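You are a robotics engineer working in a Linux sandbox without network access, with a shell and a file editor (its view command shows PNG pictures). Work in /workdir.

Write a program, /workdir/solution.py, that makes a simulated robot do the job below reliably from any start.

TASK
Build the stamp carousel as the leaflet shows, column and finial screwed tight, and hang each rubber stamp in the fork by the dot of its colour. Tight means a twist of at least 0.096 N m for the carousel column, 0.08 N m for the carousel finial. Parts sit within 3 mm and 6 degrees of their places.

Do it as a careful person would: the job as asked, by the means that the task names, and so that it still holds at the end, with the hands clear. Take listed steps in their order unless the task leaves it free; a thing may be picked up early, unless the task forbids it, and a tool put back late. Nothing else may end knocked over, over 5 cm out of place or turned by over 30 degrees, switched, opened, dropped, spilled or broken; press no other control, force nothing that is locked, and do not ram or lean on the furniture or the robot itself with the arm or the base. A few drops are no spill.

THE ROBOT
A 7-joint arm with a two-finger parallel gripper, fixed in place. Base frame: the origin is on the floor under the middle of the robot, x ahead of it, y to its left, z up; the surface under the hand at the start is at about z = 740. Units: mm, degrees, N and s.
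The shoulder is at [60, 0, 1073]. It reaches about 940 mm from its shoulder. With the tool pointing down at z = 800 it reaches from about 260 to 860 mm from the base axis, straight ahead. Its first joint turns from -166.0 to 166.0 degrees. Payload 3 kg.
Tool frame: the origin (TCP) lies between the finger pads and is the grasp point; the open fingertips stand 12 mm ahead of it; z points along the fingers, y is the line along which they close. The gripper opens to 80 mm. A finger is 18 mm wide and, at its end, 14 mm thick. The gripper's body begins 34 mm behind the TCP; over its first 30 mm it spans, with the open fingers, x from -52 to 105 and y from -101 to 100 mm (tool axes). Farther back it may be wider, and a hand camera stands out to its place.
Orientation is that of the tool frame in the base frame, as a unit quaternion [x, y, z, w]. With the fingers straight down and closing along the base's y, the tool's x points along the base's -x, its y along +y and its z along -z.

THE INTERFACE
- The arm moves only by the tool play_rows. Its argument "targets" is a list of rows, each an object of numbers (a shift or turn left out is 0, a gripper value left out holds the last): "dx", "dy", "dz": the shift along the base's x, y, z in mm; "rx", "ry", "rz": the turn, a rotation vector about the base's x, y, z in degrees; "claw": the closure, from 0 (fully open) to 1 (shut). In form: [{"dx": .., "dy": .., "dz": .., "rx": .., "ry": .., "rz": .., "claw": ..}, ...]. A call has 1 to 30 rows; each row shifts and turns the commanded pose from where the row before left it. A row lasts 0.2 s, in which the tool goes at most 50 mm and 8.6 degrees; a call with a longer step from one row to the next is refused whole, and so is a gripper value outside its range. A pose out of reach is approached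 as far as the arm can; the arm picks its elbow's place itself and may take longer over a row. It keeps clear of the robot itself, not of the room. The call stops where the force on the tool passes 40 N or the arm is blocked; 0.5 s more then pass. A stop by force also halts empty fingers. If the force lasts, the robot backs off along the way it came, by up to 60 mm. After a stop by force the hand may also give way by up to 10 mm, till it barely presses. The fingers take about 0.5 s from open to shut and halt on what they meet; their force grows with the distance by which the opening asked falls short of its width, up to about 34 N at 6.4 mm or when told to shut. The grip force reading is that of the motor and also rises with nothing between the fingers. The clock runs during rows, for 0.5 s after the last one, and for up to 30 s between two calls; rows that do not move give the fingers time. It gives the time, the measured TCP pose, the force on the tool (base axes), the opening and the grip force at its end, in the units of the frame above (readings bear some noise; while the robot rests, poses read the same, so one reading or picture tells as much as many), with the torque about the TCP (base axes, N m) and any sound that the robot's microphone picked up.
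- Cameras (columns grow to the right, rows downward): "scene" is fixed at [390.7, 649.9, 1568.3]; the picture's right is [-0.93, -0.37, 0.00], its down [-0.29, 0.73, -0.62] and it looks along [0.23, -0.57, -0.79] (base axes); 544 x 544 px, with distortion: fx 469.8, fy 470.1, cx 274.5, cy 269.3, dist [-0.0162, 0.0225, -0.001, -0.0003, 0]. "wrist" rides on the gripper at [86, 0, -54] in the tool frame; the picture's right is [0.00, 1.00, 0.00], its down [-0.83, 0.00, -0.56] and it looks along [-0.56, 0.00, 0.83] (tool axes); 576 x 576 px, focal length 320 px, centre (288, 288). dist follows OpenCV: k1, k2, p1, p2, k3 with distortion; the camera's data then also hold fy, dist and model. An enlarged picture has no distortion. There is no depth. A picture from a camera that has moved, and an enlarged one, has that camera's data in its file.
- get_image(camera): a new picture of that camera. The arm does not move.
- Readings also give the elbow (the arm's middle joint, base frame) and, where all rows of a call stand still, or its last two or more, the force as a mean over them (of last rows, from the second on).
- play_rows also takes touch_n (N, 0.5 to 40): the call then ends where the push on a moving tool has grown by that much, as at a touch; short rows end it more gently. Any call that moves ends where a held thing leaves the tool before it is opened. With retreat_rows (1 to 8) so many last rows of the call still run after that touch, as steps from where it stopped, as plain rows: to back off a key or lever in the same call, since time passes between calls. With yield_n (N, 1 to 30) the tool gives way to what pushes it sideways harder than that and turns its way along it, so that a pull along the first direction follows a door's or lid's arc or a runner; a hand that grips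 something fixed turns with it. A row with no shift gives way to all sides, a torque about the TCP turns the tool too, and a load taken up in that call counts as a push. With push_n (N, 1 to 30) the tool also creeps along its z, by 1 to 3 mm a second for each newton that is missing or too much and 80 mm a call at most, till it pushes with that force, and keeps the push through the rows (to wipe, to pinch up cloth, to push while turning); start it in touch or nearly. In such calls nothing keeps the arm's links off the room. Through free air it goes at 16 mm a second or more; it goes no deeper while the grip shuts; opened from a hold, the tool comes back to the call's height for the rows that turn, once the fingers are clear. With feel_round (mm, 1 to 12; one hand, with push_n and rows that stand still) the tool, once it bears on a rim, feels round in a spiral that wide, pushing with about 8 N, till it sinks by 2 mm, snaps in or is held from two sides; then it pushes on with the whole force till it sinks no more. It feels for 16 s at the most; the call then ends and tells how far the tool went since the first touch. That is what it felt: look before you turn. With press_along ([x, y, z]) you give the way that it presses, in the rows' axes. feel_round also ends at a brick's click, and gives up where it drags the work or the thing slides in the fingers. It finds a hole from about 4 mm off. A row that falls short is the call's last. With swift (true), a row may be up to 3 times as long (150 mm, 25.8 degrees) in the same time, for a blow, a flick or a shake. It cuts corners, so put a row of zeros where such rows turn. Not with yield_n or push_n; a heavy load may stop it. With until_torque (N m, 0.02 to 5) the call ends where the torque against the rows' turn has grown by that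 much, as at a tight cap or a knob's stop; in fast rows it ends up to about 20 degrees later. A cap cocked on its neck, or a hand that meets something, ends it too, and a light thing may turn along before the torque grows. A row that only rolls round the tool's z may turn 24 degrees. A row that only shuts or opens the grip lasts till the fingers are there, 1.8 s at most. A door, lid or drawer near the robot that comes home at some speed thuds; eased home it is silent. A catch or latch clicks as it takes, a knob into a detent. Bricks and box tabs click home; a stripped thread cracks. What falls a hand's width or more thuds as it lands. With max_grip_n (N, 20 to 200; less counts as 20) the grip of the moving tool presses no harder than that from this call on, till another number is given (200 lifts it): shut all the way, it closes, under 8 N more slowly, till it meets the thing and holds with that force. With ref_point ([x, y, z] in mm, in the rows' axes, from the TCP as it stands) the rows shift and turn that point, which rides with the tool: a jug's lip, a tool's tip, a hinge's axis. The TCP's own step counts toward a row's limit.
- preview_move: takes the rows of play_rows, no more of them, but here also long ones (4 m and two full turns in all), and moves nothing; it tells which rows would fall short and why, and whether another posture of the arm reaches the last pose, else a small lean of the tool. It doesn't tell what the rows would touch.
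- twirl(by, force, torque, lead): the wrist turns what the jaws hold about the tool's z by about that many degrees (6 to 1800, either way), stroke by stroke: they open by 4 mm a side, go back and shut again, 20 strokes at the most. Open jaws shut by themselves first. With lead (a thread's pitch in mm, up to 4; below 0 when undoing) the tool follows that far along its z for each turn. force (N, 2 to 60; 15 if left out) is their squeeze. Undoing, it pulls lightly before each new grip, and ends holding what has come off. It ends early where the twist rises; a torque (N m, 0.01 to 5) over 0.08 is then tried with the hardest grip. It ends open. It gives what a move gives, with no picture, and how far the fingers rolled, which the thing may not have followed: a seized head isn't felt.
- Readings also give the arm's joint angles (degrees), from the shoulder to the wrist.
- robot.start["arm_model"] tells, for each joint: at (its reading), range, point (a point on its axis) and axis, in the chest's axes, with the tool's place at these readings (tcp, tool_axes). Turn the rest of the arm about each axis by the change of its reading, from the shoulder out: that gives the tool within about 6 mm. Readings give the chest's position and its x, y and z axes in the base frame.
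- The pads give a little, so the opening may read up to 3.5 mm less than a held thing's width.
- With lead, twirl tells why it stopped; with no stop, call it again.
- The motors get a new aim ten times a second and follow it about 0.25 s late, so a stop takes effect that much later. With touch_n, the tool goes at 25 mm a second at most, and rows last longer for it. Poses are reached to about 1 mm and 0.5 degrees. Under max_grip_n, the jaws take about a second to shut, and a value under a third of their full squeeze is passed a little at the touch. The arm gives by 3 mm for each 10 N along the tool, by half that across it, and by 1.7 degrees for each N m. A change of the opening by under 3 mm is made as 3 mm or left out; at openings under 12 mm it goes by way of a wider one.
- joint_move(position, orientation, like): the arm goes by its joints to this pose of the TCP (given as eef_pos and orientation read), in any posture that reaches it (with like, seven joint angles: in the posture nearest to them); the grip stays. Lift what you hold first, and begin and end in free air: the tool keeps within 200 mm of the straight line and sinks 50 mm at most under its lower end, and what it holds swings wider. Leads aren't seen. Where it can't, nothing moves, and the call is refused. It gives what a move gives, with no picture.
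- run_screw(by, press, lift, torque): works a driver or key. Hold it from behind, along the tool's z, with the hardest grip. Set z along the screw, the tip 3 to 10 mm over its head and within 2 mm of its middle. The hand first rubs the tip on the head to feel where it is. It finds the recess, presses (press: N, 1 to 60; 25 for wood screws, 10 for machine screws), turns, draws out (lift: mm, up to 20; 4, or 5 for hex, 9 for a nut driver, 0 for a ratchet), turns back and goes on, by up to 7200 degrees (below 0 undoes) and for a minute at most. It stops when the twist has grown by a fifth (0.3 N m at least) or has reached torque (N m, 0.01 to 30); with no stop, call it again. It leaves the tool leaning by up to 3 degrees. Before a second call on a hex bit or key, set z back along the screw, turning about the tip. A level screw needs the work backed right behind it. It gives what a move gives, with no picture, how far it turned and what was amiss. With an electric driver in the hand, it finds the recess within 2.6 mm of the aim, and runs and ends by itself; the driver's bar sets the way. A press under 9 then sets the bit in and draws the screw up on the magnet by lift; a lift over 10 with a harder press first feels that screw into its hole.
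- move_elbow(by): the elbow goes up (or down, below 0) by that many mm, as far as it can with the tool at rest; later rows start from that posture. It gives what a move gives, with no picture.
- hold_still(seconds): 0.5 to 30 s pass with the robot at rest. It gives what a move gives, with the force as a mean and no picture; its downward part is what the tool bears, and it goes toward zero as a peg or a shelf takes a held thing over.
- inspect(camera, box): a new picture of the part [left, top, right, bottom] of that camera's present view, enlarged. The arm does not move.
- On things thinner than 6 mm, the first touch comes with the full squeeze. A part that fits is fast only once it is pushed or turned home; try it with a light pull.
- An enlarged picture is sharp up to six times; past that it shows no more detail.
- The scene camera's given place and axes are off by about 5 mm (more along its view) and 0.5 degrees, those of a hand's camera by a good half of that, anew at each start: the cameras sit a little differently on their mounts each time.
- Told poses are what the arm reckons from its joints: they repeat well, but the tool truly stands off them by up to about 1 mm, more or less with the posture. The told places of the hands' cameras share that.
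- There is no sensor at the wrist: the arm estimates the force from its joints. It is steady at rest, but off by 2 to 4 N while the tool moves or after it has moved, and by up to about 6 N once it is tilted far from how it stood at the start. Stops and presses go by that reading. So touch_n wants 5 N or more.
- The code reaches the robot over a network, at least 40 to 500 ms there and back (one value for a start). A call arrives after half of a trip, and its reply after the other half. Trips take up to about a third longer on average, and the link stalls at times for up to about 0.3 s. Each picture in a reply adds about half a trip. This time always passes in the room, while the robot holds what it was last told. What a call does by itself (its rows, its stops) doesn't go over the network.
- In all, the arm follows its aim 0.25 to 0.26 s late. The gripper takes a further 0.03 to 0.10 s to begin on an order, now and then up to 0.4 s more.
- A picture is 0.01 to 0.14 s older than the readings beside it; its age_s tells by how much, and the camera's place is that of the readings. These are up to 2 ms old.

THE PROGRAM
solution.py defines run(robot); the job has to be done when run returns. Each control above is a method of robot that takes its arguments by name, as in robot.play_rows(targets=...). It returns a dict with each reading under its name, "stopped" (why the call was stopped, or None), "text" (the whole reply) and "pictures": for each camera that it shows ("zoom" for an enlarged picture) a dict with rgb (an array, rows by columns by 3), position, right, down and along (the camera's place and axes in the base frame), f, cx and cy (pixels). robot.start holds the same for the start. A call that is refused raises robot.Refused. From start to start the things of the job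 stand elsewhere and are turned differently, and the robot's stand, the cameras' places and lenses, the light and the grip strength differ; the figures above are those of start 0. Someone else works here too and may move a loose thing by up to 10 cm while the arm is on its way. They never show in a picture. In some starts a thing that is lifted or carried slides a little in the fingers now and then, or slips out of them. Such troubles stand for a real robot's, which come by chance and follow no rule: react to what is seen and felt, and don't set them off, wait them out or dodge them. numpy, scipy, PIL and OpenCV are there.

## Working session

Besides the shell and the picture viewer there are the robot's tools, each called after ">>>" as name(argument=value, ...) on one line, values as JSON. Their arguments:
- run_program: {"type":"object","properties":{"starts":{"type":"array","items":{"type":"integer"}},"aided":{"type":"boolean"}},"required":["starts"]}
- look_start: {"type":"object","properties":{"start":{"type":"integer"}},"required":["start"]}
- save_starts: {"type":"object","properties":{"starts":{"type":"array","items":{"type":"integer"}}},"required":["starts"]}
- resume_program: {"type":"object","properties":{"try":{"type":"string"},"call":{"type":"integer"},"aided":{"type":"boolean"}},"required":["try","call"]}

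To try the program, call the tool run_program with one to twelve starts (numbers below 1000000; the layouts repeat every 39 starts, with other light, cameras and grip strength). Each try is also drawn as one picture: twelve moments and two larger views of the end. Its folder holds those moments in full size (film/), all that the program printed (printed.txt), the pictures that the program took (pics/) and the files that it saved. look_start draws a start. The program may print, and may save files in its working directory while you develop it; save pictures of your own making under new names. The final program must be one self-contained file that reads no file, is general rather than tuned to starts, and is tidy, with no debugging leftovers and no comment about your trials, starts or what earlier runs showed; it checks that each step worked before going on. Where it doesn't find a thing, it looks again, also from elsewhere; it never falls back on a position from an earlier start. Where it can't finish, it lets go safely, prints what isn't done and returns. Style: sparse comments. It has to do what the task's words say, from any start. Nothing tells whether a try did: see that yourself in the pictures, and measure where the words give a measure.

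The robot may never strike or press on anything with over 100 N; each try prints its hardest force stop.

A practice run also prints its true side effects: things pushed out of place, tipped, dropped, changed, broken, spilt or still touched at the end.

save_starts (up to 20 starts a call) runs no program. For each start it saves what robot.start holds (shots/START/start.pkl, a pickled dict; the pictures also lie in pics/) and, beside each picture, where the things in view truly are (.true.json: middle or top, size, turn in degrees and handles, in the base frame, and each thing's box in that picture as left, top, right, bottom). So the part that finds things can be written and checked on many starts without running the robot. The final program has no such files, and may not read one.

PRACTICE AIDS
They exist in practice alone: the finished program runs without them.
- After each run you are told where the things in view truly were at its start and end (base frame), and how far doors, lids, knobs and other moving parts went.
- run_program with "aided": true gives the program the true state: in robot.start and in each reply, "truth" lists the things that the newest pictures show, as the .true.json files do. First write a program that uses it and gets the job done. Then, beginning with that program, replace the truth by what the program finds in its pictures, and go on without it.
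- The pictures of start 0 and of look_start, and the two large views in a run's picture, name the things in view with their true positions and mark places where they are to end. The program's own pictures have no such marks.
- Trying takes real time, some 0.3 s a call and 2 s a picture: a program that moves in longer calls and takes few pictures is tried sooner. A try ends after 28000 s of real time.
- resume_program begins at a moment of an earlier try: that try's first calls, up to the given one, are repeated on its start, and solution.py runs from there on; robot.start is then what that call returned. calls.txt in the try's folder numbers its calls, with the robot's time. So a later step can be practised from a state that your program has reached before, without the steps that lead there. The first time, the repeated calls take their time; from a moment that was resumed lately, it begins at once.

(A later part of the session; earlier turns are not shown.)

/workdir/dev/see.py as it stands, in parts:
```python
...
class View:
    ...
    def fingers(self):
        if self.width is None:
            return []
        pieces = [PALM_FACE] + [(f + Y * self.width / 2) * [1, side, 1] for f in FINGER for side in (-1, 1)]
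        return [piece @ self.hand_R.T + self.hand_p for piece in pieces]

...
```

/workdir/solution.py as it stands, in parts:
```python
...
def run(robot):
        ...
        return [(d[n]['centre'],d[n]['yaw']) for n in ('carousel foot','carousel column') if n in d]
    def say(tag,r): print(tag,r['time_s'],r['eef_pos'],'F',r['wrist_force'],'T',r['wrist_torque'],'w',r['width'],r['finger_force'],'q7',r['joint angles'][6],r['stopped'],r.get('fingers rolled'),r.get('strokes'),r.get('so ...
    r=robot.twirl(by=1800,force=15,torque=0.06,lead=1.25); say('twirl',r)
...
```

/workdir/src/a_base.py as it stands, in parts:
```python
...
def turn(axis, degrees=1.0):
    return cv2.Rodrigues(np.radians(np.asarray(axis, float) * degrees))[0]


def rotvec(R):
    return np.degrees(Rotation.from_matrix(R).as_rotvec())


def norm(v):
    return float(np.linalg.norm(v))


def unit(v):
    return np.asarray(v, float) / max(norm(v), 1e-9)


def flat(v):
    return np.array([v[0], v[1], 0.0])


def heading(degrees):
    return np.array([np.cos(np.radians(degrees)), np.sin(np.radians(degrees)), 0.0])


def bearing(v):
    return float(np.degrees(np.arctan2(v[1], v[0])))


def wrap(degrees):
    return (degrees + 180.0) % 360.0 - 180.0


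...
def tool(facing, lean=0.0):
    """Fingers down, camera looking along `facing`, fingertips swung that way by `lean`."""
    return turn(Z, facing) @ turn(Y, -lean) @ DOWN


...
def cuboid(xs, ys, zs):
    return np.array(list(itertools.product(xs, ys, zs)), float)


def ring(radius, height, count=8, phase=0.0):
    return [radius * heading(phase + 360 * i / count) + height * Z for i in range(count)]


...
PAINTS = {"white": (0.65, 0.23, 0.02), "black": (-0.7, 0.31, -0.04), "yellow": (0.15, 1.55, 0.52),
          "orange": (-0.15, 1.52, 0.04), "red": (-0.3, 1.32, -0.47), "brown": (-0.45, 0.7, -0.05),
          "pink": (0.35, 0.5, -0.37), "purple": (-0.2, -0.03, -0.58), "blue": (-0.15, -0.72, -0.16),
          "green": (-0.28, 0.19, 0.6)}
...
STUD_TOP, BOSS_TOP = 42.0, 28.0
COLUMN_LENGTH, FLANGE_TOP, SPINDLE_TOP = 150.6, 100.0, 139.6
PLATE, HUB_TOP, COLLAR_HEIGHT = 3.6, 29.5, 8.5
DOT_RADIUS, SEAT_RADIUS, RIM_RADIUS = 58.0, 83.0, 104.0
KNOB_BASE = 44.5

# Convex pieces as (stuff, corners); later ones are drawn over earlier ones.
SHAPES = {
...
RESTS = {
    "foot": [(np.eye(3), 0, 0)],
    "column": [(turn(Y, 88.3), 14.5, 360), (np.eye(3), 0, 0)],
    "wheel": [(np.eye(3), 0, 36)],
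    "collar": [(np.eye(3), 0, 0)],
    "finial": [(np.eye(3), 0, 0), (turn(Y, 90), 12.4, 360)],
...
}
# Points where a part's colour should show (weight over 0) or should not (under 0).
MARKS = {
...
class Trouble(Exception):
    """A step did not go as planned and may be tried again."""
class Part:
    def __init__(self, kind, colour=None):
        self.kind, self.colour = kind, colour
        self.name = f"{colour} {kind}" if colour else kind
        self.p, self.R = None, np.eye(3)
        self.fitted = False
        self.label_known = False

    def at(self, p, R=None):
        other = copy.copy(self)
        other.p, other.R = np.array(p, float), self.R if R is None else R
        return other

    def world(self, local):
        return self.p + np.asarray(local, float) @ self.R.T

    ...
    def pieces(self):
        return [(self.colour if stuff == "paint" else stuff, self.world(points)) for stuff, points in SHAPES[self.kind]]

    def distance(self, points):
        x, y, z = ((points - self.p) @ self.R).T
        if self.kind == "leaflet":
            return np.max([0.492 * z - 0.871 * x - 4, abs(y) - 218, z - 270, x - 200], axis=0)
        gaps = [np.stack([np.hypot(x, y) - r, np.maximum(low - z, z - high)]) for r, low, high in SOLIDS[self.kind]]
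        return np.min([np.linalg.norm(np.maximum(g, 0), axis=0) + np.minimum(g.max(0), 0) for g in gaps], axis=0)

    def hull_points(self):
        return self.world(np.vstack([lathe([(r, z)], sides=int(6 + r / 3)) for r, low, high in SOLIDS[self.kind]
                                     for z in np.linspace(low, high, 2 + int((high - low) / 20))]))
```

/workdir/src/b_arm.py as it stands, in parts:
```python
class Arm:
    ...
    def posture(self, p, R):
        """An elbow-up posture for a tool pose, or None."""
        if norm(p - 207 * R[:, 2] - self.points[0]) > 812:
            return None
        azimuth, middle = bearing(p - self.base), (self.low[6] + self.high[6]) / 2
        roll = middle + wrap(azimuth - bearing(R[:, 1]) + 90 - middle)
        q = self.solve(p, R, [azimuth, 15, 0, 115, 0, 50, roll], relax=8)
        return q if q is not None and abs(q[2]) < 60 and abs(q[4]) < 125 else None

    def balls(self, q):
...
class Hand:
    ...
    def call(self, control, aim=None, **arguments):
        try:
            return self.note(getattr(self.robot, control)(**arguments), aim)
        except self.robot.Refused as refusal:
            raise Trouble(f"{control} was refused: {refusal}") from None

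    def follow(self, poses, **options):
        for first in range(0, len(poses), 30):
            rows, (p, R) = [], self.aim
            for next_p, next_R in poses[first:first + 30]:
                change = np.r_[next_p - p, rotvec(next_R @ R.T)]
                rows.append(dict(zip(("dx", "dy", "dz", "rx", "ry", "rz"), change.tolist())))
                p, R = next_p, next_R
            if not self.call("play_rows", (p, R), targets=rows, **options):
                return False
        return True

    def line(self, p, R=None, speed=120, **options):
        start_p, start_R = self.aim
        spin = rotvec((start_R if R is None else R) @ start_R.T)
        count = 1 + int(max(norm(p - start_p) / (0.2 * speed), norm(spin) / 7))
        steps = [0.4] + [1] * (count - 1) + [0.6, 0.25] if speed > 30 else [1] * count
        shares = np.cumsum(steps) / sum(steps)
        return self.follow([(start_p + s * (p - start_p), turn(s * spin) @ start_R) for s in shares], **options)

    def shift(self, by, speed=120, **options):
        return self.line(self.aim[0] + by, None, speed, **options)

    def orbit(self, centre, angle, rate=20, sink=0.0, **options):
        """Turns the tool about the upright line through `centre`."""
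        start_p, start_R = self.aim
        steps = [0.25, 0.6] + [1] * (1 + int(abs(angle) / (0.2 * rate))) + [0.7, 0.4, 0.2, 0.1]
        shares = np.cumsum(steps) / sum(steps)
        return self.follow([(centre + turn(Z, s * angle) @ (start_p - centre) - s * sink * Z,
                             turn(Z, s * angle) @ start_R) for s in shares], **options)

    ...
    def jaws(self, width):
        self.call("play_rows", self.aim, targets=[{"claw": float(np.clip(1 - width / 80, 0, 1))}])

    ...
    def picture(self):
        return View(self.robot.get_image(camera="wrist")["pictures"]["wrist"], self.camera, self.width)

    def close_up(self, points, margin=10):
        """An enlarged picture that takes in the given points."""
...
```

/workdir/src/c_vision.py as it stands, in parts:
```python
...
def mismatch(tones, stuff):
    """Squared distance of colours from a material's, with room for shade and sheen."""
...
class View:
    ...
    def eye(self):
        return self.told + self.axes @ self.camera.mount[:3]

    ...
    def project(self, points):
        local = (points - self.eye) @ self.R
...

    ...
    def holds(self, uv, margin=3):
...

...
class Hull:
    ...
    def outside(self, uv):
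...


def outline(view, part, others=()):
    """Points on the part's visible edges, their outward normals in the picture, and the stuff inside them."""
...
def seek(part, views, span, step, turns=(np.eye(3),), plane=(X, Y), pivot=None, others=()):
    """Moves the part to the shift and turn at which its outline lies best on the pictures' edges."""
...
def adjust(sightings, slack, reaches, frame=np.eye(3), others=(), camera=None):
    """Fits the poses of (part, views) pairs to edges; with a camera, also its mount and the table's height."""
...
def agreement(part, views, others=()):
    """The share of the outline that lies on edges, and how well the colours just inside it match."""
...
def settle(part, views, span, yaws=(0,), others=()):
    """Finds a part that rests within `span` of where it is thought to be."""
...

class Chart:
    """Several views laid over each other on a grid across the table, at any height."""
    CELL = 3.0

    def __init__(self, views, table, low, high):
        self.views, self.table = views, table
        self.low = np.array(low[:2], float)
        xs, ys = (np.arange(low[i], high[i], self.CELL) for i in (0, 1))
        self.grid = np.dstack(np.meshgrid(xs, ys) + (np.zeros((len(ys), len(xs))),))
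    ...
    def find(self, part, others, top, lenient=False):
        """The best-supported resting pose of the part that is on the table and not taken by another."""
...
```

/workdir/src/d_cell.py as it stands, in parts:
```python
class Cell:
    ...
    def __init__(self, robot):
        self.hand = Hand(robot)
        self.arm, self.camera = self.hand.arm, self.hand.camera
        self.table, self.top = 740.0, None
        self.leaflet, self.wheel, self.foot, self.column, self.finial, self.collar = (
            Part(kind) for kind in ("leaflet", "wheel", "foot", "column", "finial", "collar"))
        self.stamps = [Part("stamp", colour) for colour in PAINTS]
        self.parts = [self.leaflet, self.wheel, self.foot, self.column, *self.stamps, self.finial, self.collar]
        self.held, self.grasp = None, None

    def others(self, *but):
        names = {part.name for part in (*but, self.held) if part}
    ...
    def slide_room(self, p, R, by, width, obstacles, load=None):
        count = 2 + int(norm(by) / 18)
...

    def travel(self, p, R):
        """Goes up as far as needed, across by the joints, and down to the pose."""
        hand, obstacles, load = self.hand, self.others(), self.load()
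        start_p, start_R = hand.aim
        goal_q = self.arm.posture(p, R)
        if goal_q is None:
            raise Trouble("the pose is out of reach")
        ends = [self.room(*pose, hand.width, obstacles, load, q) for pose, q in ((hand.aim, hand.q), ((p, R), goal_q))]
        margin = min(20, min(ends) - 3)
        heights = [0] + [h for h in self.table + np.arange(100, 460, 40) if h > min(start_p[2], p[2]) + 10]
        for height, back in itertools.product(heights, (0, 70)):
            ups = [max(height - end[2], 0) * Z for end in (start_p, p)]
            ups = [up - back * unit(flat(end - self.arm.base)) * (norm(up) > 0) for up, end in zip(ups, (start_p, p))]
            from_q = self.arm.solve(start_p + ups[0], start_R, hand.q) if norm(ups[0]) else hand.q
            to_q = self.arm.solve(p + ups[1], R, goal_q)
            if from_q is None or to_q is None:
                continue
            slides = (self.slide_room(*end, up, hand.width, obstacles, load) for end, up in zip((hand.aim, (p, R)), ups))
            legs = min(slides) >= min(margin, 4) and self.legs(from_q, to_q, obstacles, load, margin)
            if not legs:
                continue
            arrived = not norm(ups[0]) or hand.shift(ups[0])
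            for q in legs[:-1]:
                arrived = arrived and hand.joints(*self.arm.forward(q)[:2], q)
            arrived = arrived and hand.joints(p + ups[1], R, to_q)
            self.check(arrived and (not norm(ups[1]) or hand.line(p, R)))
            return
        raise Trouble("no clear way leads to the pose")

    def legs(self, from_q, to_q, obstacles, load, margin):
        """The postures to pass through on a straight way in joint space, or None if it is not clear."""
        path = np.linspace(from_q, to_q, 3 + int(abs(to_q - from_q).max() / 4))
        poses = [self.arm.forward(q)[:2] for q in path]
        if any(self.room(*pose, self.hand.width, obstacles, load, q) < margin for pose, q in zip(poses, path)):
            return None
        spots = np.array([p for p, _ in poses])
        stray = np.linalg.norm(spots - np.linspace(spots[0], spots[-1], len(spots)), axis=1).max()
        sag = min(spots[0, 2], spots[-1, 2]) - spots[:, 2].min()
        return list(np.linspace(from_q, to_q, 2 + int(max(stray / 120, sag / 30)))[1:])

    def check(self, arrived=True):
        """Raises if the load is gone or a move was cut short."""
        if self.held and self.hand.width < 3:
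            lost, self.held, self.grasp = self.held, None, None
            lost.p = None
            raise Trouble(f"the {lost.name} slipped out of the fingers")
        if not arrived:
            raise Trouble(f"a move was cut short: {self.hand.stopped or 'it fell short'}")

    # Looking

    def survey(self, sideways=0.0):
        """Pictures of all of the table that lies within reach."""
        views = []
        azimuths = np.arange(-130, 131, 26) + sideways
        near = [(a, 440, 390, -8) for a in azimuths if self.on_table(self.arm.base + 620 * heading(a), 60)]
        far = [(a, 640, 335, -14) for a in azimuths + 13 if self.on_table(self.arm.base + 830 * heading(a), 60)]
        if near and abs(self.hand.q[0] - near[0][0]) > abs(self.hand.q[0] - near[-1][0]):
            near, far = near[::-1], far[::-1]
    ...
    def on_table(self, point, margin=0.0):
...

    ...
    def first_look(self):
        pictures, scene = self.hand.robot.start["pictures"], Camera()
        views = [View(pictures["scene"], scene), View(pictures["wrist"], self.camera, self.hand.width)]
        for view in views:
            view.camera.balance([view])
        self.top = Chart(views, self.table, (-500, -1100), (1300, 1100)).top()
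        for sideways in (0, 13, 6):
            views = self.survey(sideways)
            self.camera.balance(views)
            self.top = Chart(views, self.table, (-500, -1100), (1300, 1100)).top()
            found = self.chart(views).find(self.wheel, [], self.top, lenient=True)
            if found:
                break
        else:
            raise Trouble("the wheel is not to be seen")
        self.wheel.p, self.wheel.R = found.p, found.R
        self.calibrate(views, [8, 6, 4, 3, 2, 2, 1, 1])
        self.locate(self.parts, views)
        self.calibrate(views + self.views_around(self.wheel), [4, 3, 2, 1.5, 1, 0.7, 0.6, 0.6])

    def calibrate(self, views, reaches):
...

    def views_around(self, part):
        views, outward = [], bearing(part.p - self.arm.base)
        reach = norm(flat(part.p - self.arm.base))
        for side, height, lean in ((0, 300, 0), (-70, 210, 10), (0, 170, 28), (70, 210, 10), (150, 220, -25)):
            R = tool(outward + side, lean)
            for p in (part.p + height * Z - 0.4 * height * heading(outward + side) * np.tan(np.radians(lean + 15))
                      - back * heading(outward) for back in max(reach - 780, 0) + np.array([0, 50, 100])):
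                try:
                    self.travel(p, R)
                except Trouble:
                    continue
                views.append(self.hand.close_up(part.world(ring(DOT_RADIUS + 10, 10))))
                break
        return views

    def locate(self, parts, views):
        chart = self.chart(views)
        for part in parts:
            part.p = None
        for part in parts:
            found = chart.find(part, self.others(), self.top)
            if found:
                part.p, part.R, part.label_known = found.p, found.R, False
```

View /tmp/m.png

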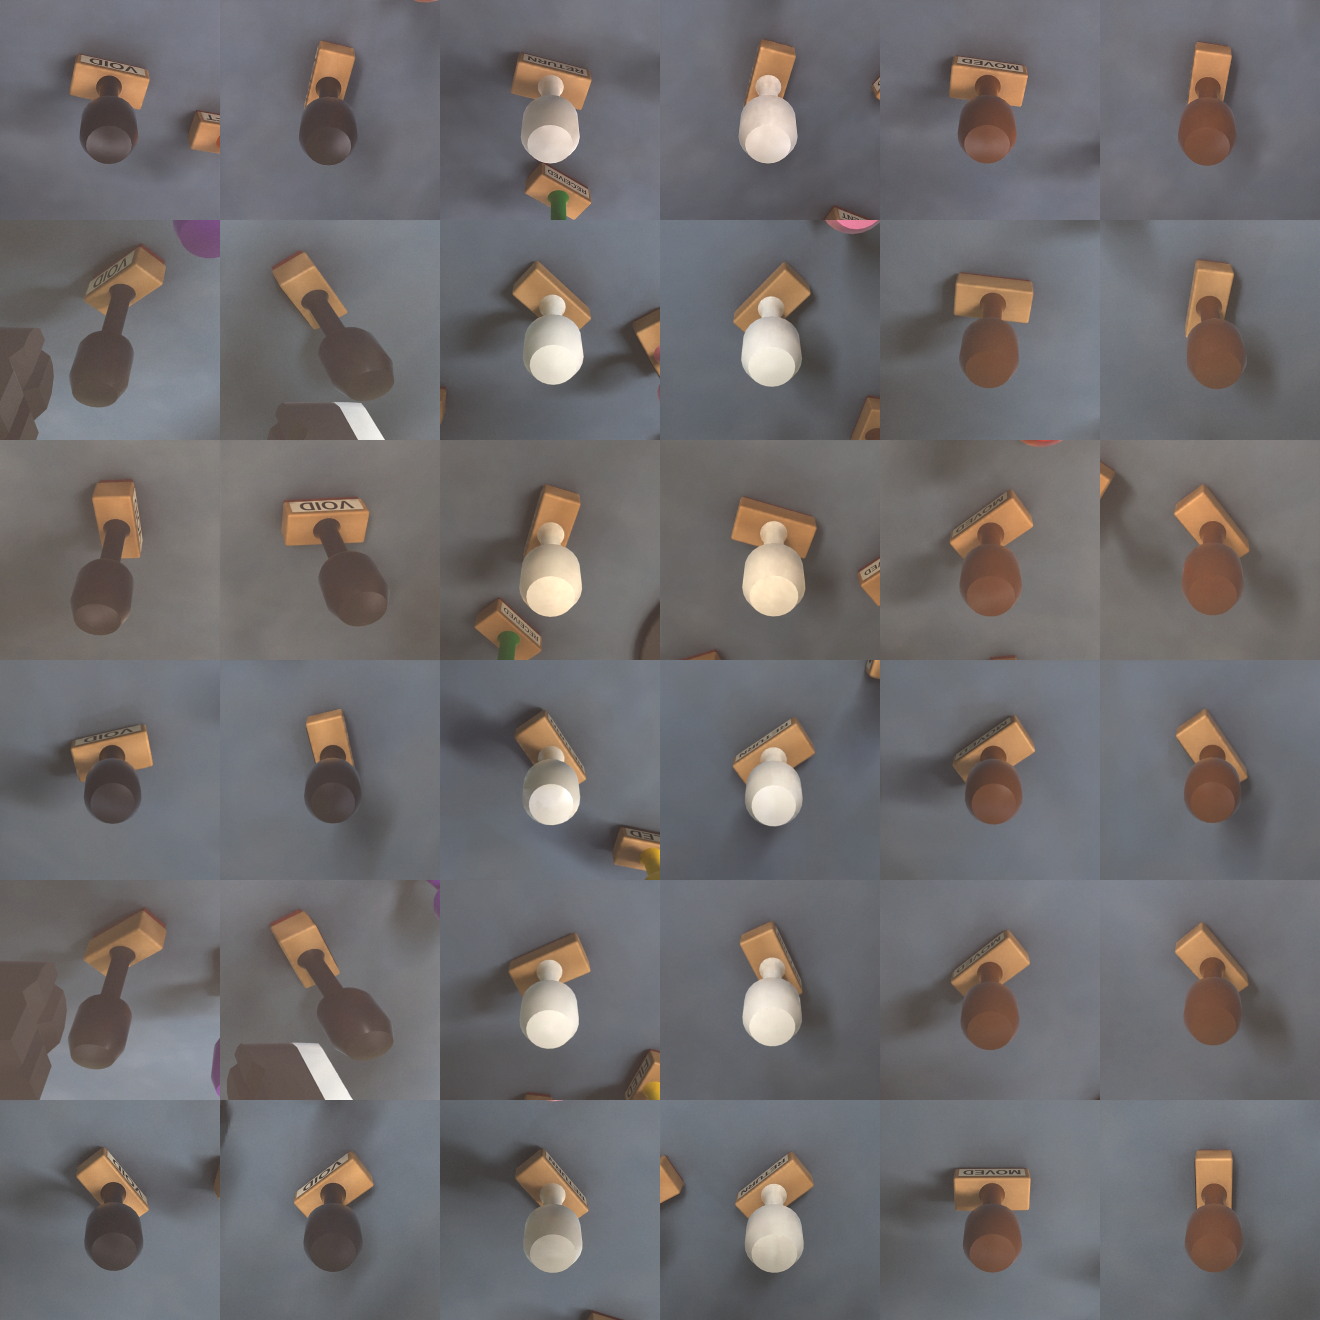

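```bash
cd /workdir && python3 - <<'E'
import re
a=open('src/a_base.py').read()
a=a.replace('DOT_RADIUS, SEAT_RADIUS, RIM_RADIUS = 58.0, 83.0, 104.0','DOT_RADIUS, SEAT_RADIUS, RIM_RADIUS = 58.0, 82.4, 104.0')
a=a.replace('''        self.p, self.R = None, np.eye(3)
        self.fitted = False
        self.label_known = False
''','''        self.p, self.R = None, np.eye(3)
        self.fitted = False
        self.label_known = False  # once it is, a stamp's label is on its +y side
''')
open('src/a_base.py','w').write(a)

d=open('src/d_cell.py').read()
d=d[:d.index('    def views_around')]
d=d.replace('''        if any(self.room(*pose, self.hand.width, obstacles, load, q) < margin for pose, q in zip(poses, path)):
            return None
''','''        tips = np.vstack([cuboid((0,), (-50, 50), (12,))] + ([] if load is None else [load[:, :3]]))
        if min((p + tips @ R.T)[:, 2].min() for p, R in poses) < self.table + CLEAR_HEIGHT:
            return None
        if any(self.room(*pose, self.hand.width, obstacles, load, q) < margin for pose, q in zip(poses, path)):
            return None
''')
d=d.replace('''            lost, self.held, self.grasp = self.held, None, None
            lost.p = None
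            raise Trouble(f"the {lost.name} slipped out of the fingers")
''','''            self.lose()
''')
d=d.replace('''    # Looking
''','''    def lose(self):
        lost, self.held, self.grasp = self.held, None, None
        lost.p, lost.label_known = None, False
        raise Trouble(f"the {lost.name} slipped out of the fingers")

    # Looking
''')
d=d.replace('np.arange(100, 460, 40)','np.arange(100, 480, 30)')
d=d.replace('''        self.calibrate(views + self.views_around(self.wheel), [4, 3, 2, 1.5, 1, 0.7, 0.6, 0.6])
''','''        close = self.views_around(self.wheel)
        self.calibrate(views + close, [4, 3, 2, 1.5, 1, 0.7, 0.6, 0.6])
        self.dots = Dots(self.wheel, close + views)
''')
d=d.replace('''        self.held, self.grasp = None, None

    def others''','''        self.held, self.grasp, self.dots = None, None, None

    def others''')
d+='''    def views_around(self, part):
        views, outward = [], bearing(part.p - self.arm.base)
        reach = norm(flat(part.p - self.arm.base))
        for side, height, lean in ((0, 300, 0), (-70, 210, 10), (0, 170, 28), (70, 210, 10), (150, 220, -25)):
            p = part.p + height * Z - 0.4 * height * heading(outward + side) * np.tan(np.radians(lean + 15))
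            if self.reach_any((p - back * heading(outward), tool(outward + side, lean))
                              for back in max(reach - 780, 0) + np.array([0, 50, 100])):
                views.append(self.hand.close_up(part.world(ring(DOT_RADIUS + 10, 10))))
        return views

    def reach_any(self, poses):
        """Goes to the first of the poses that can be reached."""
        for p, R in poses:
            if self.arm.posture(p, R) is not None and self.room(p, R, self.hand.width, self.others()) > 25:
                try:
                    self.travel(p, R)
                    return True
                except Trouble:
                    continue
        return False

    def overlook(self, point, side=0.0, height=230.0):
        """A picture of the table round a point, or none."""
        outward = bearing(point - self.arm.base)
        poses = ((flat(point) + (self.table + up) * Z - back * heading(outward), tool(outward + side, lean))
                 for up in (height, height + 80) for back, lean in ((20, -8), (70, 0), (130, 0), (190, 10), (260, 20)))
        return [self.hand.picture()] if self.reach_any(poses) else []

    def locate(self, parts, views):
        chart = self.chart(views)
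        for part in parts:
            part.p = None
        for part in parts:
            found = chart.find(part, self.others(), self.top)
            if found:
                part.p, part.R, part.label_known = found.p, found.R, False
            print("   locate", part.name, part.p, part.upright)  #D

    def search(self, parts, near=None):
        """Looks for parts that are not where they were: near a point first, then all over the table."""
        self.hand.jaws(80)
        views = [] if near is None else [view for side in (-55, 0, 55) for view in self.overlook(near, side, 300)]
        if views:
            self.locate(parts, views)
        for sideways in (0, 13):
            missing = [part for part in parts if part.p is None or not views]
            if missing:
                views += self.survey(sideways)
                self.locate(missing, views)

    def astray(self, view):
        """The loose parts that the picture ought to show in their places, but does not."""
        astray = []
        for part in self.others(self.leaflet):
            uv, others = view.project(part.hull_points()), self.others(part, self.leaflet)
            if not part.fitted and view.holds(uv, 15).all():
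                if len(outline(view, part, others)[0]) > 0.7 * len(outline(view, part)[0]) > 20:
                    edge, colour = settle(part.at(part.p), [view], 4, others=others)
                    if edge < 0.4 or colour < 0.2:
                        astray.append(part)
                        print("   astray", part.name, edge, colour)  #D
        return astray

    def sight(self, part):
        """Makes sure of where a part and its neighbours are."""
        if part.p is None:
            self.search([part])
        else:
            self.hand.jaws(80)
            astray = [other for view in self.overlook(part.p) for other in self.astray(view)]
            if astray:
                self.search(astray, np.mean([other.p for other in astray], axis=0))
        if part.p is None:
            raise Trouble(f"the {part.name} is not to be seen")
'''
open('src/d_cell.py','w').write(d)

a=open('src/a_base.py').read()
a=a.replace('KNOB_BASE = 44.5\n','KNOB_BASE = 44.5\nCLEAR_HEIGHT = 85.0  # over the tops of standing stamps\n')
a=a.replace('''# Points where a part's''','''# Where each kind is gripped: height of the pads' middle, and the diameter there.
GRIPS = {"column": (120, 9.8), "wheel": (17, 28), "collar": (4, 24), "finial": (9, 25), "stamp": (58, 24)}
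# Points where a part's''')
open('src/a_base.py','w').write(a)

c=open('src/c_vision.py').read()
c=c.replace('''class Chart:''','''def read_label(stamp, view):
    """Turns the stamp's frame so that its label is on the +y side, if the picture shows a long side."""
    sight = unit(view.eye - stamp.world(9 * Z)) @ stamp.R
    face = view.project(stamp.world(cuboid(np.linspace(-11, 11, 12), (8.8 * np.sign(sight[1]),), (7.5, 9, 10.5))))
    wood = view.project(stamp.world(cuboid((-16, -13, 13, 16), np.sign(sight[1]) * np.array([3, 6]), (15.1,))))
    if abs(sight[1]) < 0.25 or not view.holds(face).all():
        return
    warmth = np.median(view.tones(face)[:, 1]) - np.median(view.tones(wood)[:, 1])
    print("   label", stamp.name, round(warmth, 2), sight)  #D
    if (warmth < -0.22) != (sight[1] > 0):
        stamp.R = stamp.R @ turn(Z, 180)
    stamp.label_known = True


class Dots:
    """The colours of the wheel's dots, in the order of the wheel's frame."""

    def __init__(self, wheel, views):
        self.tones, _ = self.read(wheel, views)
        costs = np.array([np.sqrt(mismatch(self.tones, paint)) for paint in PAINTS])
        self.angles = dict(zip(PAINTS, 36.0 * linear_sum_assignment(costs)[1]))
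        print("   dots", sorted(self.angles, key=self.angles.get))  #D

    @staticmethod
    def read(wheel, views, others=()):
        spots = wheel.world([[dot + v for v in ring(5, 0, 6)] for dot in ring(DOT_RADIUS, PLATE, 10)])
        samples = [[] for _ in spots]
        for view in views:
            uv = view.project(spots)
            seen = view.holds(uv)
            for hull in view.hand() + [Hull(view, points) for other in others for _, points in other.pieces()]:
                seen &= hull.outside(uv) > 2
            for tones, mask, kept in zip(view.tones(uv), seen, samples):
                kept.extend(tones[mask])
        seen = np.array([len(kept) > 2 for kept in samples])
        return np.array([np.median(kept, axis=0) if kept else np.zeros(3) for kept in samples]), seen

    def align(self, wheel, views, others=()):
        """Turns the wheel's frame by whole forks till the colours are in their places."""
        tones, seen = self.read(wheel, views, others)
        if seen.sum() >= 4:
            costs = [np.linalg.norm((tones - np.roll(self.tones, k, 0))[seen] * [0.5, 1, 1], axis=1).mean()
                     for k in range(10)]
            if min(costs) < 0.7 * costs[0]:
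                wheel.R = wheel.R @ turn(Z, 36 * np.argmin(costs))
                print("   realigned", np.round(costs, 2))  #D


class Chart:''')
open('src/c_vision.py','w').write(c)

b=open('src/b_arm.py').read()
b=b.replace('''        return q if q is not None and abs(q[2]) < 60 and abs(q[4]) < 125 else None
''','''        return q if q is not None and abs(q[2]) < 60 and q[3] > 44 and abs(q[4]) < 125 else None

    def strain(self, q):
        """How awkward a posture is: small in the middle of the joints' ranges."""
        edges = np.minimum(q - self.low, self.high - q)
        return np.maximum(30 - edges, 0).sum() / 3 + abs(q[4]) / 15 + max(25 - q[5], 0) / 3
''')
open('src/b_arm.py','w').write(b)
E
cat > src/e_handle.py <<'E'


class Grip:
    """A way of taking a part: how the hand is turned and leant, and how steeply it comes in."""

    def __init__(self, spin, lean, slant=0.0):
        self.spin, self.lean, self.slant = spin, lean, slant

    def spot(self, part):
        """The height along the part at which it is gripped, and its diameter there."""
        by_shaft = part.kind == "column" and not part.upright and abs(self.lean) < 25
        return (60, 22.7) if by_shaft else GRIPS[part.kind]

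    def pose(self, part, table):
        R = tool(bearing(-part.R[:, 1] if part.upright else part.R[:, 2]) + self.spin, self.lean)
        pads = part.world(self.spot(part)[0] * Z)
        floor = table + (PLATE + 1 if part.kind == "wheel" else 0)
        pads[2] = max(pads[2], floor + 1.5 + 9 * (abs(R[2, 0]) + abs(R[2, 2])))
        return pads - 3 * R[:, 2], R

    def way_out(self, R):
        return 70 * unit(Z - self.slant * unit(flat(R[:, 2])))

    def grasp(self, part, table):
        p, R = self.pose(part, table)
        return part.at((part.p - p) @ R, R.T @ part.R)

    @staticmethod
    def choices(part):
        """Groups of grips, the plainest first."""
        if part.upright:
            return [[Grip(spin, lean, slant) for spin in range(-165, 181, 15)]
                    for lean, slant in ((0, 0), (-12, 0), (-22, 0), (-32, 0), (-42, 0), (-52, 0), (25, 0),
                                        (-45, 1), (-60, 4))]
        return [[Grip(spin, lean, slant) for spin in spins] for spins, lean, slant in (
            ((0,), -45, 0), ((0,), -37, 0), ((0,), -52, 0), ((0,), -45, 1), ((0, 180), 0, 0), ((0, 180), -15, 0),
            ((0, 180), 15, 0), ((0, 180), -30, 0), ((180,), -45, 0))]


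class Handler(Cell):
    """Picks parts up, measures them in the hand and puts them down."""

    def workable(self, p, R, way, width, obstacles, load=None, beneath=()):
        """A merit for working at a pose that is entered and left along `way`, or None if that cannot be done."""
        q = self.arm.posture(p, R)
        if q is None or (beneath and self.room(p, R, width, beneath) < 0):
            return None
        room = self.room(p, R, width, obstacles, load, q)
        if room < 4 or self.arm.posture(p + way, R) is None:
            return None
        room = min(room, self.slide_room(p, R, way, width, obstacles, load))
        return None if room < 4 else min(room, 16) - self.arm.strain(q)

    def best_grip(self, part, suits, obstacles=None, first=False):
        """The best grip on the part for which `suits(grip, part)` holds, or None."""
        obstacles = self.others(part) if obstacles is None else obstacles
        best = (-np.inf, None)
        for rank, group in enumerate(Grip.choices(part)):
            if best[0] > 8 - 4 * rank:
                break
            for grip in group:
                p, R = grip.pose(part, self.table)
                if suits(grip, part, quick=True):
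                    merit = self.workable(p, R, grip.way_out(R), grip.spot(part)[1] + 16, obstacles)
                    if merit is not None:
                        merit -= 4 * rank + (abs(grip.spin) / 6 if part.kind == "stamp" else 0)
                        if merit > best[0] and suits(grip, part):
                            best = (merit, grip)
                            if first:
                                return grip
        return best[1]

    def carrying(self, p, R, grasp=None):
        """The tool pose that brings the held part to a pose."""
        grasp = grasp or self.grasp
        tool_R = R @ grasp.R.T
        return p - tool_R @ grasp.p, tool_R

    def track(self):
        self.held.p, self.held.R = self.hand.p + self.hand.R @ self.grasp.p, self.hand.R @ self.grasp.R

    def measure_grasp(self, view=None):
        """Finds how the held part sits in the fingers."""
        self.check()
        self.track()
        part = self.held
        for wide in (False, True):
            view = view or self.hand.close_up(part.hull_points(), 25 if wide else 8)
            trial, R = part.at(part.p), view.hand_R
            if wide:
                seek(trial, [view], 16, 2, [turn(R[:, 1], a) for a in range(-28, 29, 4)], R.T[::2], view.hand_p)
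            adjust([(trial, [view])], [3, 0.6, 3, 0.7, 4, 0.7], [3, 2, 1.5, 1, 0.7, 0.6, 0.6], frame=R)
            edge, _ = agreement(trial, [view])
            print("   grasp", part.name, round(edge, 2), (trial.p - part.p) @ R, rotvec(trial.R @ part.R.T) @ R)  #D
            if edge > (0.45 if wide else 0.6):
                self.grasp = part.at((trial.p - view.hand_p) @ R, R.T @ trial.R)
                self.track()
                return
            view = None
        raise Trouble(f"the {part.name} does not sit in the fingers as it should")

    def refind(self, part, span):
        view = self.hand.close_up(part.hull_points(), span + 6)
        trial, yaws = part.at(part.p), (-12, -6, 0, 6, 12) if part.kind == "stamp" and span > 4 else (0,)
        edge, colour = settle(trial, [view], span, yaws, self.others(part, self.leaflet))
        print("   refind", part.name, round(edge, 2), round(colour, 2), trial.p, trial.p - part.p)  #D
        if edge < 0.45 or colour < 0.15:
            return False
        part.p, part.R = trial.p, trial.R
        if part.kind == "stamp":
            read_label(part, view)
        return True

    def take(self, part, grip):
        """Picks the part up. Returns False if a closer look calls for another grip."""
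        hand, diameter = self.hand, grip.spot(part)[1]
        hand.jaws(diameter + 16)
        p, R = grip.pose(part, self.table)
        way = grip.way_out(R)
        self.travel(p + way, R)
        if not self.refind(part, 8):
            self.search([part], part.p)
            return False
        p, new_R = grip.pose(part, self.table)
        if norm(rotvec(new_R @ R.T)) > 30 or self.workable(p, new_R, way, hand.width, self.others(part)) is None:
            return False
        self.check(hand.line(p + 0.4 * way, new_R, 70))
        reached = hand.line(p, new_R, 25, touch_n=12) and self.refind(part, 3)
        if reached:
            p, R = grip.pose(part, self.table)
            reached = norm(p - hand.aim[0]) < 1.2 or (hand.line(p, R, 20) and self.refind(part, 3))
        if reached:
            hand.jaws(0)
        if not reached or not diameter - 4 < hand.width < diameter + 2:
            hand.jaws(diameter + 16)
            hand.shift(way, 60)
            raise Trouble(f"the fingers did not close on the {part.name}")
        self.held, self.grasp = part, part.at((part.p - hand.p) @ hand.R * [1, 0.5, 1], hand.R.T @ part.R)
        centre = self.grasp.world(grip.spot(part)[0] * Z)
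        self.grasp.p = self.grasp.p - centre[1] * Y
        self.check(hand.shift(6 * Z, 20) and hand.shift(way, 60))
        self.measure_grasp()
        return True

    def let_go(self, rise=60):
        hand, part = self.hand, self.held
        self.track()
        hand.jaws(hand.width + 10)
        self.held, self.grasp = None, None
        self.check(hand.shift(20 * Z, 30) and hand.shift((rise - 20) * Z, 80))
        return part

    def free_spots(self, part):
        """Places on the table, away from the carousel and from all else; the nearest first."""
        size = {"wheel": 112, "column": 85}.get(part.kind, 25 if part.upright else 45)
        spots = [self.arm.base + radius * heading(azimuth) + self.table * Z for radius in range(400, 741, 40)
                 for azimuth in np.arange(-110, 111, 2300 / radius)]
        spots = np.array([spot for spot in spots if self.on_table(spot, size + 25)])
        gaps = np.min([other.distance(spots + 5 * Z) for other in self.others(part)], axis=0) - size
        if self.foot.p is not None:
            gaps = np.minimum(gaps, np.linalg.norm(spots - self.foot.p, axis=1) - size - 160)
        costs = np.linalg.norm(spots - part.middle, axis=1) / 4 - np.minimum(gaps, 90)
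        return [spots[i] for i in np.argsort(costs) if gaps[i] > 22]

    def parking(self, part, grasp, attitudes, good):
        """A resting pose on the table that can be reached with this grasp and for which `good` holds."""
        obstacles, load = self.others(part), self.load(grasp)
        for attitude, lift in attitudes:
            for spot in self.free_spots(part)[:60:3]:
                options = []
                for yaw in range(0, 360, 20):
                    R = turn(Z, yaw) @ attitude
                    trial = part.at(spot + lift * Z - flat(part.at(np.zeros(3), R).middle), R)
                    merit = self.workable(*self.carrying(trial.p, R, grasp), 60 * Z, 40, obstacles, load)
                    if merit is not None:
                        options.append((merit, yaw, trial))
                for _, _, trial in sorted(options, key=lambda option: -option[0]):
                    if good(trial):
                        return trial
        return None

    def attitudes(self, part, grasp):
        """Ways in which a held part may be put down: as (attitude, height of its origin)."""
        rests = [rest[:2] for rest in RESTS[part.kind]]
        if part.kind == "column":
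            rests = rests[:1] if abs(grasp.R[2, 2]) < 0.9 else rests[1:]
        rolled = [(attitude @ turn(Z, spin), lift) for attitude, lift in rests
                  for spin in ((0,) if attitude[2, 2] > 0.9 else range(0, 360, 180 if part.kind == "stamp" else 2))]
        level = [(abs((attitude @ grasp.R.T)[2, 1]), attitude, lift) for attitude, lift in rolled
                 if (attitude @ grasp.R.T)[2, 2] < -0.5 and abs((attitude @ grasp.R.T)[2, 1]) < 0.2]
        upright = [item[1:] for item in level if item[1][2, 2] > 0.9]
        lying = [item[1:] for item in sorted(level, key=lambda item: item[0]) if item[1][2, 2] < 0.9]
        return upright + lying[:1]

    def put_down(self, good=lambda part: True):
        """Sets the held part down on a free spot, if possible one for which `good` holds."""
        part, hand = self.held, self.hand
        attitudes = self.attitudes(part, self.grasp)
        goal = self.parking(part, self.grasp, attitudes, good) or self.parking(part, self.grasp, attitudes, bool)
        if goal is None:
            raise Trouble(f"there is no room to put the {part.name} down")
        print("   park", part.name, goal.p, goal.upright)  #D
        self.travel(*self.carrying(goal.p + 30 * Z, goal.R))
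        try:
            self.measure_grasp()
        except Trouble:
            self.check()
        hand.line(*self.carrying(goal.p + 8 * Z, goal.R), 40)
        hand.line(*self.carrying(goal.p - 0.7 * Z, goal.R), 8, touch_n=7)
        self.check()
        self.let_go()
        part.p, part.R = goal.p, goal.R

    def relay(self, part, suits, obstacles=None):
        """Moves a part to where a suitable grip can be had. Returns False if it cannot be picked up."""
        def good(trial):
            return self.best_grip(trial, suits if trial.upright or part.kind != "stamp" else any_grip,
                                  obstacles, first=True) is not None

        grip = self.best_grip(part, any_grip)
        if grip and self.take(part, grip):
            self.put_down(good)
        return grip is not None

    def fetch(self, part, suits):
        """Picks a part up with a grip that suits, moving it or its neighbours first if need be."""
        for _ in range(7):
            self.sight(part)
            grip = self.best_grip(part, suits)
            print("   fetch", part.name, part.p, grip and vars(grip))  #D
            if grip:
                if self.take(part, grip):
                    return
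            elif not self.relay(part, suits):
                self.make_room(part)
        raise Trouble(f"no good grip on the {part.name} was found")

    def make_room(self, part):
        loose = [other for other in self.others(part, self.leaflet, self.foot) if not other.fitted]
        for other in sorted(loose, key=lambda other: norm(other.middle - part.middle))[:4]:
            if self.relay(other, any_grip):
                return
        raise Trouble(f"the {part.name} cannot be got at")


def any_grip(grip, part, quick=False):
    return True
E
cat > src/f_job.py <<'E'


class Job(Handler):
    """The steps of the leaflet."""
    FIRST_STAMPS = ("black", "white", "red", "orange", "yellow")

    def __init__(self, robot):
        super().__init__(robot)
        self.stack = [self.foot, self.column, self.wheel, self.collar, self.finial]
        self.tight = set()

    @property
    def front(self):
        return bearing(self.arm.base - self.foot.p)

    @property
    def hung(self):
        return [stamp for stamp in self.stamps if stamp.fitted]

    # The stand

    def seat(self, part):
        """Where a part's underside belongs, and the top of the pin that it goes over."""
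        height = {"column": 0, "wheel": FLANGE_TOP, "collar": FLANGE_TOP + HUB_TOP, "finial": SPINDLE_TOP}[part.kind]
        pin = STUD_TOP if part.kind == "column" else BOSS_TOP + COLUMN_LENGTH
        return self.foot.p + (BOSS_TOP + height) * Z, self.foot.p + pin * Z

    def move_stand(self, by):
        for part in self.parts:
            if part.fitted or part is self.foot:
                part.p = part.p + flat(by)

    def stand_views(self, points, top, sides=(-75, 45, 165)):
        """Close-ups of the stand from all round."""
        self.hand.jaws(80)
        views = []
        for side in sides:
            R = tool(self.front + 180 + side)
            if self.reach_any((flat(self.foot.p) + (top + up) * Z, R) for up in (50, 90)):
                views.append(self.hand.close_up(points))
        if len(views) < 2:
            raise Trouble("the stand cannot be looked at")
        return views

    def find_stand(self):
        """Measures where the axis of the stand is."""
        for _ in range(2):
            if self.foot.p is None:
                self.search([self.foot])
                continue
            if self.wheel.fitted:
                part, points = self.wheel, self.wheel.world(ring(DOT_RADIUS + 10, 10))
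            elif self.column.fitted:
                part, points = self.column, self.column.world(ring(18, 70) + [COLUMN_LENGTH * Z])
            else:
                part, points = self.foot, self.foot.hull_points()
            top = self.seat(self.wheel if self.column.fitted else self.column)[1][2] + 20 * self.finial.fitted
            views, trial = self.stand_views(points, top + 40 * (part is self.foot)), part.at(part.p)
            above = [other for other in self.others(part) if other.fitted and other.p[2] > self.wheel.p[2] - 50]
            edge, _ = settle(trial, views, 8, range(-15, 19, 3) if part is self.wheel else (0,), above)
            print("   stand", part.name, round(edge, 2), trial.p)  #D
            if edge > 0.5:
                self.move_stand(trial.p - part.p)
                if part is self.wheel:
                    self.dots.align(trial, views, above)
                    self.set_wheel(trial)
                return
            old = self.foot.p
            self.search([self.foot], old)
            if self.foot.p is not None:
                new, self.foot.p = self.foot.p, old
                self.move_stand(new - old)
        raise Trouble("the stand is not to be seen")

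    def mounting(self, part, grasp, first=False):
        """The best attitude in which to bring a part on to the stand with this grasp, or None."""
        base = [other for other in self.others(part) if other.fitted or other is self.foot]
        obstacles, load, best = self.others(part, *base), self.load(grasp), (-np.inf, None)
        for yaw in range(0, 360, 12):
            p, R = self.carrying(self.seat(part)[0], turn(Z, yaw), grasp)
            merit = None if R[2, 2] > -0.5 else self.workable(p, R, 75 * Z, 40, obstacles, load, base)
            if merit is not None:
                merit -= abs(wrap(bearing(R[:, 1]) + 90 - self.front)) / 40
                if part.kind == "wheel":
                    merit -= abs(wrap(yaw + self.dots.angles[self.FIRST_STAMPS[0]] - self.front)) / 15
                best = max(best, (merit, yaw), key=lambda item: item[0])
                if first:
                    break
        return None if best[1] is None else turn(Z, best[1])

    def suits_mounting(self, grip, part, quick=False):
        if quick:
            return part.upright or (grip.spin == 0 and grip.lean < -30)
        return self.mounting(part, grip.grasp(part, self.table), first=True) is not None

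    def mount(self, part, least_depth):
        """Lowers a part over its pin till it rests, at least `least_depth` below the pin's top."""
        hand = self.hand
        self.find_stand()
        self.fetch(part, self.suits_mounting)
        R = self.mounting(part, self.grasp)
        if R is None:
            raise Trouble(f"the {part.name} cannot be brought on as it is held")
        seat, pin = self.seat(part)
        self.travel(*self.carrying(pin + 25 * Z, R))
        self.measure_grasp()
        self.check(hand.line(*self.carrying(pin + 4 * Z, R), 30))
        self.measure_grasp()
        self.check(hand.line(*self.carrying(pin + 3 * Z, R), 10))
        try:
            hand.line(*self.carrying(seat - 1.5 * Z, R), 8, touch_n=7)
            for feel in (0, 4, None):
                self.measure_grasp()
                print("   mount", part.name, self.held.p - pin, hand.force, hand.stopped)  #D
                if pin[2] - part.p[2] >= least_depth and norm(flat(part.p - pin)) < 3:
                    break
                if feel is None:
                    raise Trouble(f"the {part.name} does not go on")
                options = {"feel_round": feel} if feel else {}
                hand.call("play_rows", targets=[{}] * 10, push_n=9, press_along=[0, 0, -1], **options)
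        except Trouble:
            hand.shift(max(pin[2] + 25 - part.p[2], 25) * Z if part.p is not None else 60 * Z, 30)
            raise
        self.let_go()
        part.p, part.R, part.fitted = flat(pin) + max(part.p[2], seat[2]) * Z, R, True

    def measure_fitted(self, part):
        """Looks at a part on the stand. One that is no longer there counts as lost."""
        points = part.world(ring(DOT_RADIUS + 10, 10)) if part is self.wheel else part.hull_points()
        views, trial = self.stand_views(points, max(self.seat(part)[1][2], points[:, 2].max())), part.at(part.p)
        seek(trial, views, 5, 1)
        adjust([(trial, views)], [3, 3, 4, 3, 3, 5], [4, 3, 2, 1.5, 1, 0.7, 0.6, 0.6])
        edge, _ = agreement(trial, views)
        print("   fitted", part.name, round(edge, 2), trial.p - self.seat(part)[0], trial.R[:, 2])  #D
        if edge < 0.4 or norm(flat(trial.p - self.foot.p)) > 10:
            part.p, part.fitted = None, False
            raise Trouble(f"the {part.name} did not stay on the stand")
        return trial

    def screw_down(self, part, pitch):
        hand = self.hand
        seen = self.measure_fitted(part)
        self.move_stand(seen.p - self.foot.p)
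        height, diameter = GRIPS[part.kind]
        spot, R = seen.world((height + 5) * Z), tool(self.front + 180 + 120)
        hand.jaws(diameter + 18)
        self.travel(spot + 45 * Z, R)
        self.check(hand.line(spot, R, 25, touch_n=12))
        hand.jaws(0)
        if hand.width < diameter - 4:
            hand.jaws(diameter + 18)
            hand.shift(60 * Z)
            raise Trouble(f"the fingers did not close on the {part.name}")
        hand.line(flat(self.foot.p) + spot[2] * Z, R, 10)
        tight = False
        for _ in range(6):
            hand.call("twirl", by=1500, force=15, torque=0.06, lead=pitch)
            print("   twirl", hand.p, hand.q[6], hand.stopped, hand.reply.get("fingers rolled"))  #D
            if hand.stopped:
                tight = self.tighten(part, pitch)
                if tight:
                    break
        hand.jaws(diameter + 18)
        self.check(hand.shift(60 * Z, 60))
        part.p = self.seat(part)[0]
        seen = self.measure_fitted(part)
        if not tight or seen.p[2] - part.p[2] > 1.5:
            raise Trouble(f"the {part.name} is not screwed home")
        self.move_stand(seen.p - self.foot.p)
        self.tight.add(part.kind)

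    def tighten(self, part, pitch):
        """Turns on while pressing, so that the foot holds; then tries whether the thread bears the twist."""
        hand = self.hand
        back = min(hand.q[6] + 120, 160)
        self.check(hand.line(hand.aim[0], turn(Z, back) @ hand.aim[1]))
        hand.jaws(0)
        hand.call("play_rows", targets=[{}] * 4, push_n=10)
        hand.call("play_rows", targets=[{"rz": -2}] * 20, push_n=10, until_torque=0.3)
        print("   press", hand.p, hand.q[6], hand.stopped)  #D
        hand.jaws(hand.width + 10)
        hand.call("twirl", by=90, force=15, torque=0.12, lead=pitch)
        print("   proof", hand.p, hand.q[6], hand.stopped, hand.reply.get("fingers rolled"))  #D
        return "twist" in (hand.stopped or "") and abs(hand.reply["fingers rolled"]) < 40

    def fit_column(self):
        if not self.column.fitted:
            self.mount(self.column, 5)
        self.screw_down(self.column, 1.25)

    def clear_round_stand(self):
        """Moves away whatever could not be picked up from under the wheel."""
        loose = [part for part in (*self.stamps, self.collar, self.finial) if not part.fitted]
        coming = [self.wheel.at(self.seat(self.wheel)[0] - drop * Z, np.eye(3)) for drop in (-25, -12, 0, 20, 42)]
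        for part in loose:
            for _ in range(3):
                obstacles = self.others(part, self.wheel) + coming
                if part.p is None or norm(flat(part.p - self.foot.p)) > 260:
                    break
                if self.plain_grip(part, obstacles):
                    break
                self.sight(part)
                self.relay(part, any_grip)

    def plain_grip(self, part, obstacles):
        return self.best_grip(part, lambda grip, *_, **__: not grip.slant and grip.lean > -45, obstacles, first=True)

    def fit_slipped_on(self, part):
        if not part.fitted:
            seat, pin = self.seat(part)
            self.mount(part, pin[2] - seat[2] - 2.5)
        seen = self.measure_fitted(part)
        if seen.p[2] - self.seat(part)[0][2] > 2.5:
            raise Trouble(f"the {part.name} has not slid all the way down")
        if part is self.wheel:
            self.set_wheel(seen)

    def fit_finial(self):
        if not self.finial.fitted:
            self.mount(self.finial, 2)
        self.screw_down(self.finial, 1.0)

    # The stamps

    def set_wheel(self, seen):
        self.wheel.p, self.wheel.R = seen.p, seen.R
        for stamp in self.hung:
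            stamp.p, stamp.R = self.fork(stamp)

    def fork(self, stamp, radius=SEAT_RADIUS, lift=0.0, wheel=None):
        """The pose of a stamp in line with its fork, label outward."""
        wheel, angle = wheel or self.wheel, self.dots.angles[stamp.colour]
        return wheel.world(radius * heading(angle) + (PLATE - KNOB_BASE + lift) * Z), wheel.R @ turn(Z, angle - 90)

    def off_front(self, stamp):
        return wrap(bearing(self.fork(stamp)[1][:, 1]) - self.front)

    def measure_wheel(self, span=3):
        hand, wheel = self.hand, self.wheel
        points = wheel.world(ring(DOT_RADIUS + 10, PLATE))
        view = hand.close_up(points)
        above = [self.collar, self.finial, *self.hung] + ([self.held] if self.held else [])
        for wide in (span > 3, True):
            trial = wheel.at(wheel.p)
            if wide:
                seek(trial, [view], 8, 2, [turn(Z, yaw) for yaw in range(-18, 19, 2)], others=above)
            adjust([(trial, [view])], [2, 2, 1, 1, 1, 8], [3, 2, 1.5, 1, 0.7, 0.6, 0.6], others=above)
            edge, _ = agreement(trial, [view], above)
            print("   wheel", round(edge, 2), trial.p - wheel.p, rotvec(trial.R @ wheel.R.T), trial.R[:, 2])  #D
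            if edge > 0.55:
                self.dots.align(trial, [view], above)
                self.move_stand(trial.p - wheel.p)
                self.set_wheel(trial)
                return view
        raise Trouble("the wheel is not where it was")

    def suits_hanging(self, grip, stamp, quick=False):
        spin = abs(grip.spin) if stamp.label_known else min(abs(grip.spin), 180 - abs(grip.spin))
        return stamp.upright and spin <= 30 and -15 < grip.lean <= 0

    def hang_pose(self, stamp, radius, lift):
        return self.carrying(*self.fork(stamp, radius, lift))

    def spin_wheel(self, angle):
        """Turns the wheel by the stamp that is held in one of its forks."""
        if abs(angle) > 3:
            self.check(self.hand.orbit(self.wheel.p, angle))
            self.set_wheel(self.wheel.at(self.wheel.p, turn(Z, angle) @ self.wheel.R))

    def hang(self, stamp, following):
        hand = self.hand
        self.fetch(stamp, self.suits_hanging)
        self.travel(*self.hang_pose(stamp, 145, LIFT))
        for radius in (145, 120):
            self.measure_grasp()
            self.measure_wheel(8 if radius > 130 else 3)
            if abs(self.off_front(stamp)) > 100:
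                raise Trouble(f"the {stamp.colour} fork is turned away")
            if norm(self.hang_pose(stamp, radius, LIFT)[0] - hand.p) > 25:
                self.travel(*self.hang_pose(stamp, 145, LIFT))
            self.check(hand.line(*self.hang_pose(stamp, 120 if radius > 130 else 114, LIFT), 30))
        try:
            self.check(hand.line(*self.hang_pose(stamp, 88, LIFT), 20, touch_n=8))
            if following:
                here = self.off_front(stamp)
                self.spin_wheel(np.clip(here + wrap(18 - self.off_front(following)), -70, 70) - here)
            self.seat_stamp(stamp)
        except Trouble:
            if self.held:
                hand.shift(50 * unit(flat(hand.p - self.wheel.p)), 30)
            raise
        self.check_stamp(stamp)

    def seat_stamp(self, stamp):
        hand = self.hand
        self.measure_grasp()
        self.measure_wheel()
        self.check(hand.line(*self.hang_pose(stamp, SEAT_RADIUS, 5), 15))
        self.check(hand.line(*self.hang_pose(stamp, SEAT_RADIUS, 0.2), 10))
        self.let_go(50)
        stamp.fitted = True
        stamp.p, stamp.R = self.fork(stamp)

    def check_stamp(self, stamp):
        self.measure_wheel()
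        view, trial = self.hand.close_up(stamp.hull_points()), stamp.at(stamp.p)
        adjust([(trial, [view])], [3, 3, 1, 3, 3, 6], [3, 2, 1.5, 1, 0.7, 0.6], frame=stamp.R)
        edge, _ = agreement(trial, [view])
        print("   hung", stamp.name, round(edge, 2), (trial.p - stamp.p) @ stamp.R, rotvec(stamp.R.T @ trial.R))  #D

    def hang_group(self, colours, later):
        waiting = [stamp for stamp in self.stamps if stamp.colour in colours and not stamp.fitted]
        while waiting:
            stamp = min(waiting, key=lambda stamp: abs(self.off_front(stamp) - 10))
            waiting.remove(stamp)
            rest = waiting or [other for other in self.stamps if other.colour in later]
            following = min(rest, key=lambda other: abs(wrap(self.off_front(other) - self.off_front(stamp) - 5)),
                            default=None)
            if not self.attempt(f"hang the {stamp.name}", self.hang, stamp, following):
                return False
        return True

    # The whole job

    def attempt(self, name, step, *arguments):
        print(f"== {name} at", self.hand.reply["time_s"])  #D
        for _ in range(5):
            try:
                if self.held:
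                    self.put_down()
                step(*arguments)
                return True
            except Trouble as trouble:
                print(f"{name}: {trouble}")
        return False

    def build(self):
        rest = [colour for colour in PAINTS if colour not in self.FIRST_STAMPS]
        steps = [("look over the table", self.first_look), ("screw the column on", self.fit_column),
                 ("clear the table round the foot", self.clear_round_stand),
                 ("put the wheel on", self.fit_slipped_on, self.wheel),
                 ("put the collar on", self.fit_slipped_on, self.collar), ("screw the finial on", self.fit_finial)]
        return (all(self.attempt(*step) for step in steps) and self.hang_group(self.FIRST_STAMPS, rest)
                and self.hang_group(rest, ()))


def run(robot):
    job = Job(robot)
    print("done" if job.build() else "not done")
E
sed -i 's/^CLEAR_HEIGHT = .*/&\nLIFT = 9.0  # of a knob over the wheel, to pass the bumps of its fork/' src/a_base.py
cat > dev/mk.sh <<'E'
#!/bin/bash
# mk.sh [exp file]: dev build with recorder;  mk.sh final: clean build
cd /workdir
if [ "$1" = final ]; then cat src/*.py | grep -v '#D$' > solution.py; else cat src/*.py ${1:+dev/$1} dev/rec.py > solution.py; fi
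python3 -m py_compile solution.py && rm -rf __pycache__
E
dev/mk.sh; python3 -m pyflakes solution.py 2>&1 | head
```

```text
python3.13: No module named pyflakes
```

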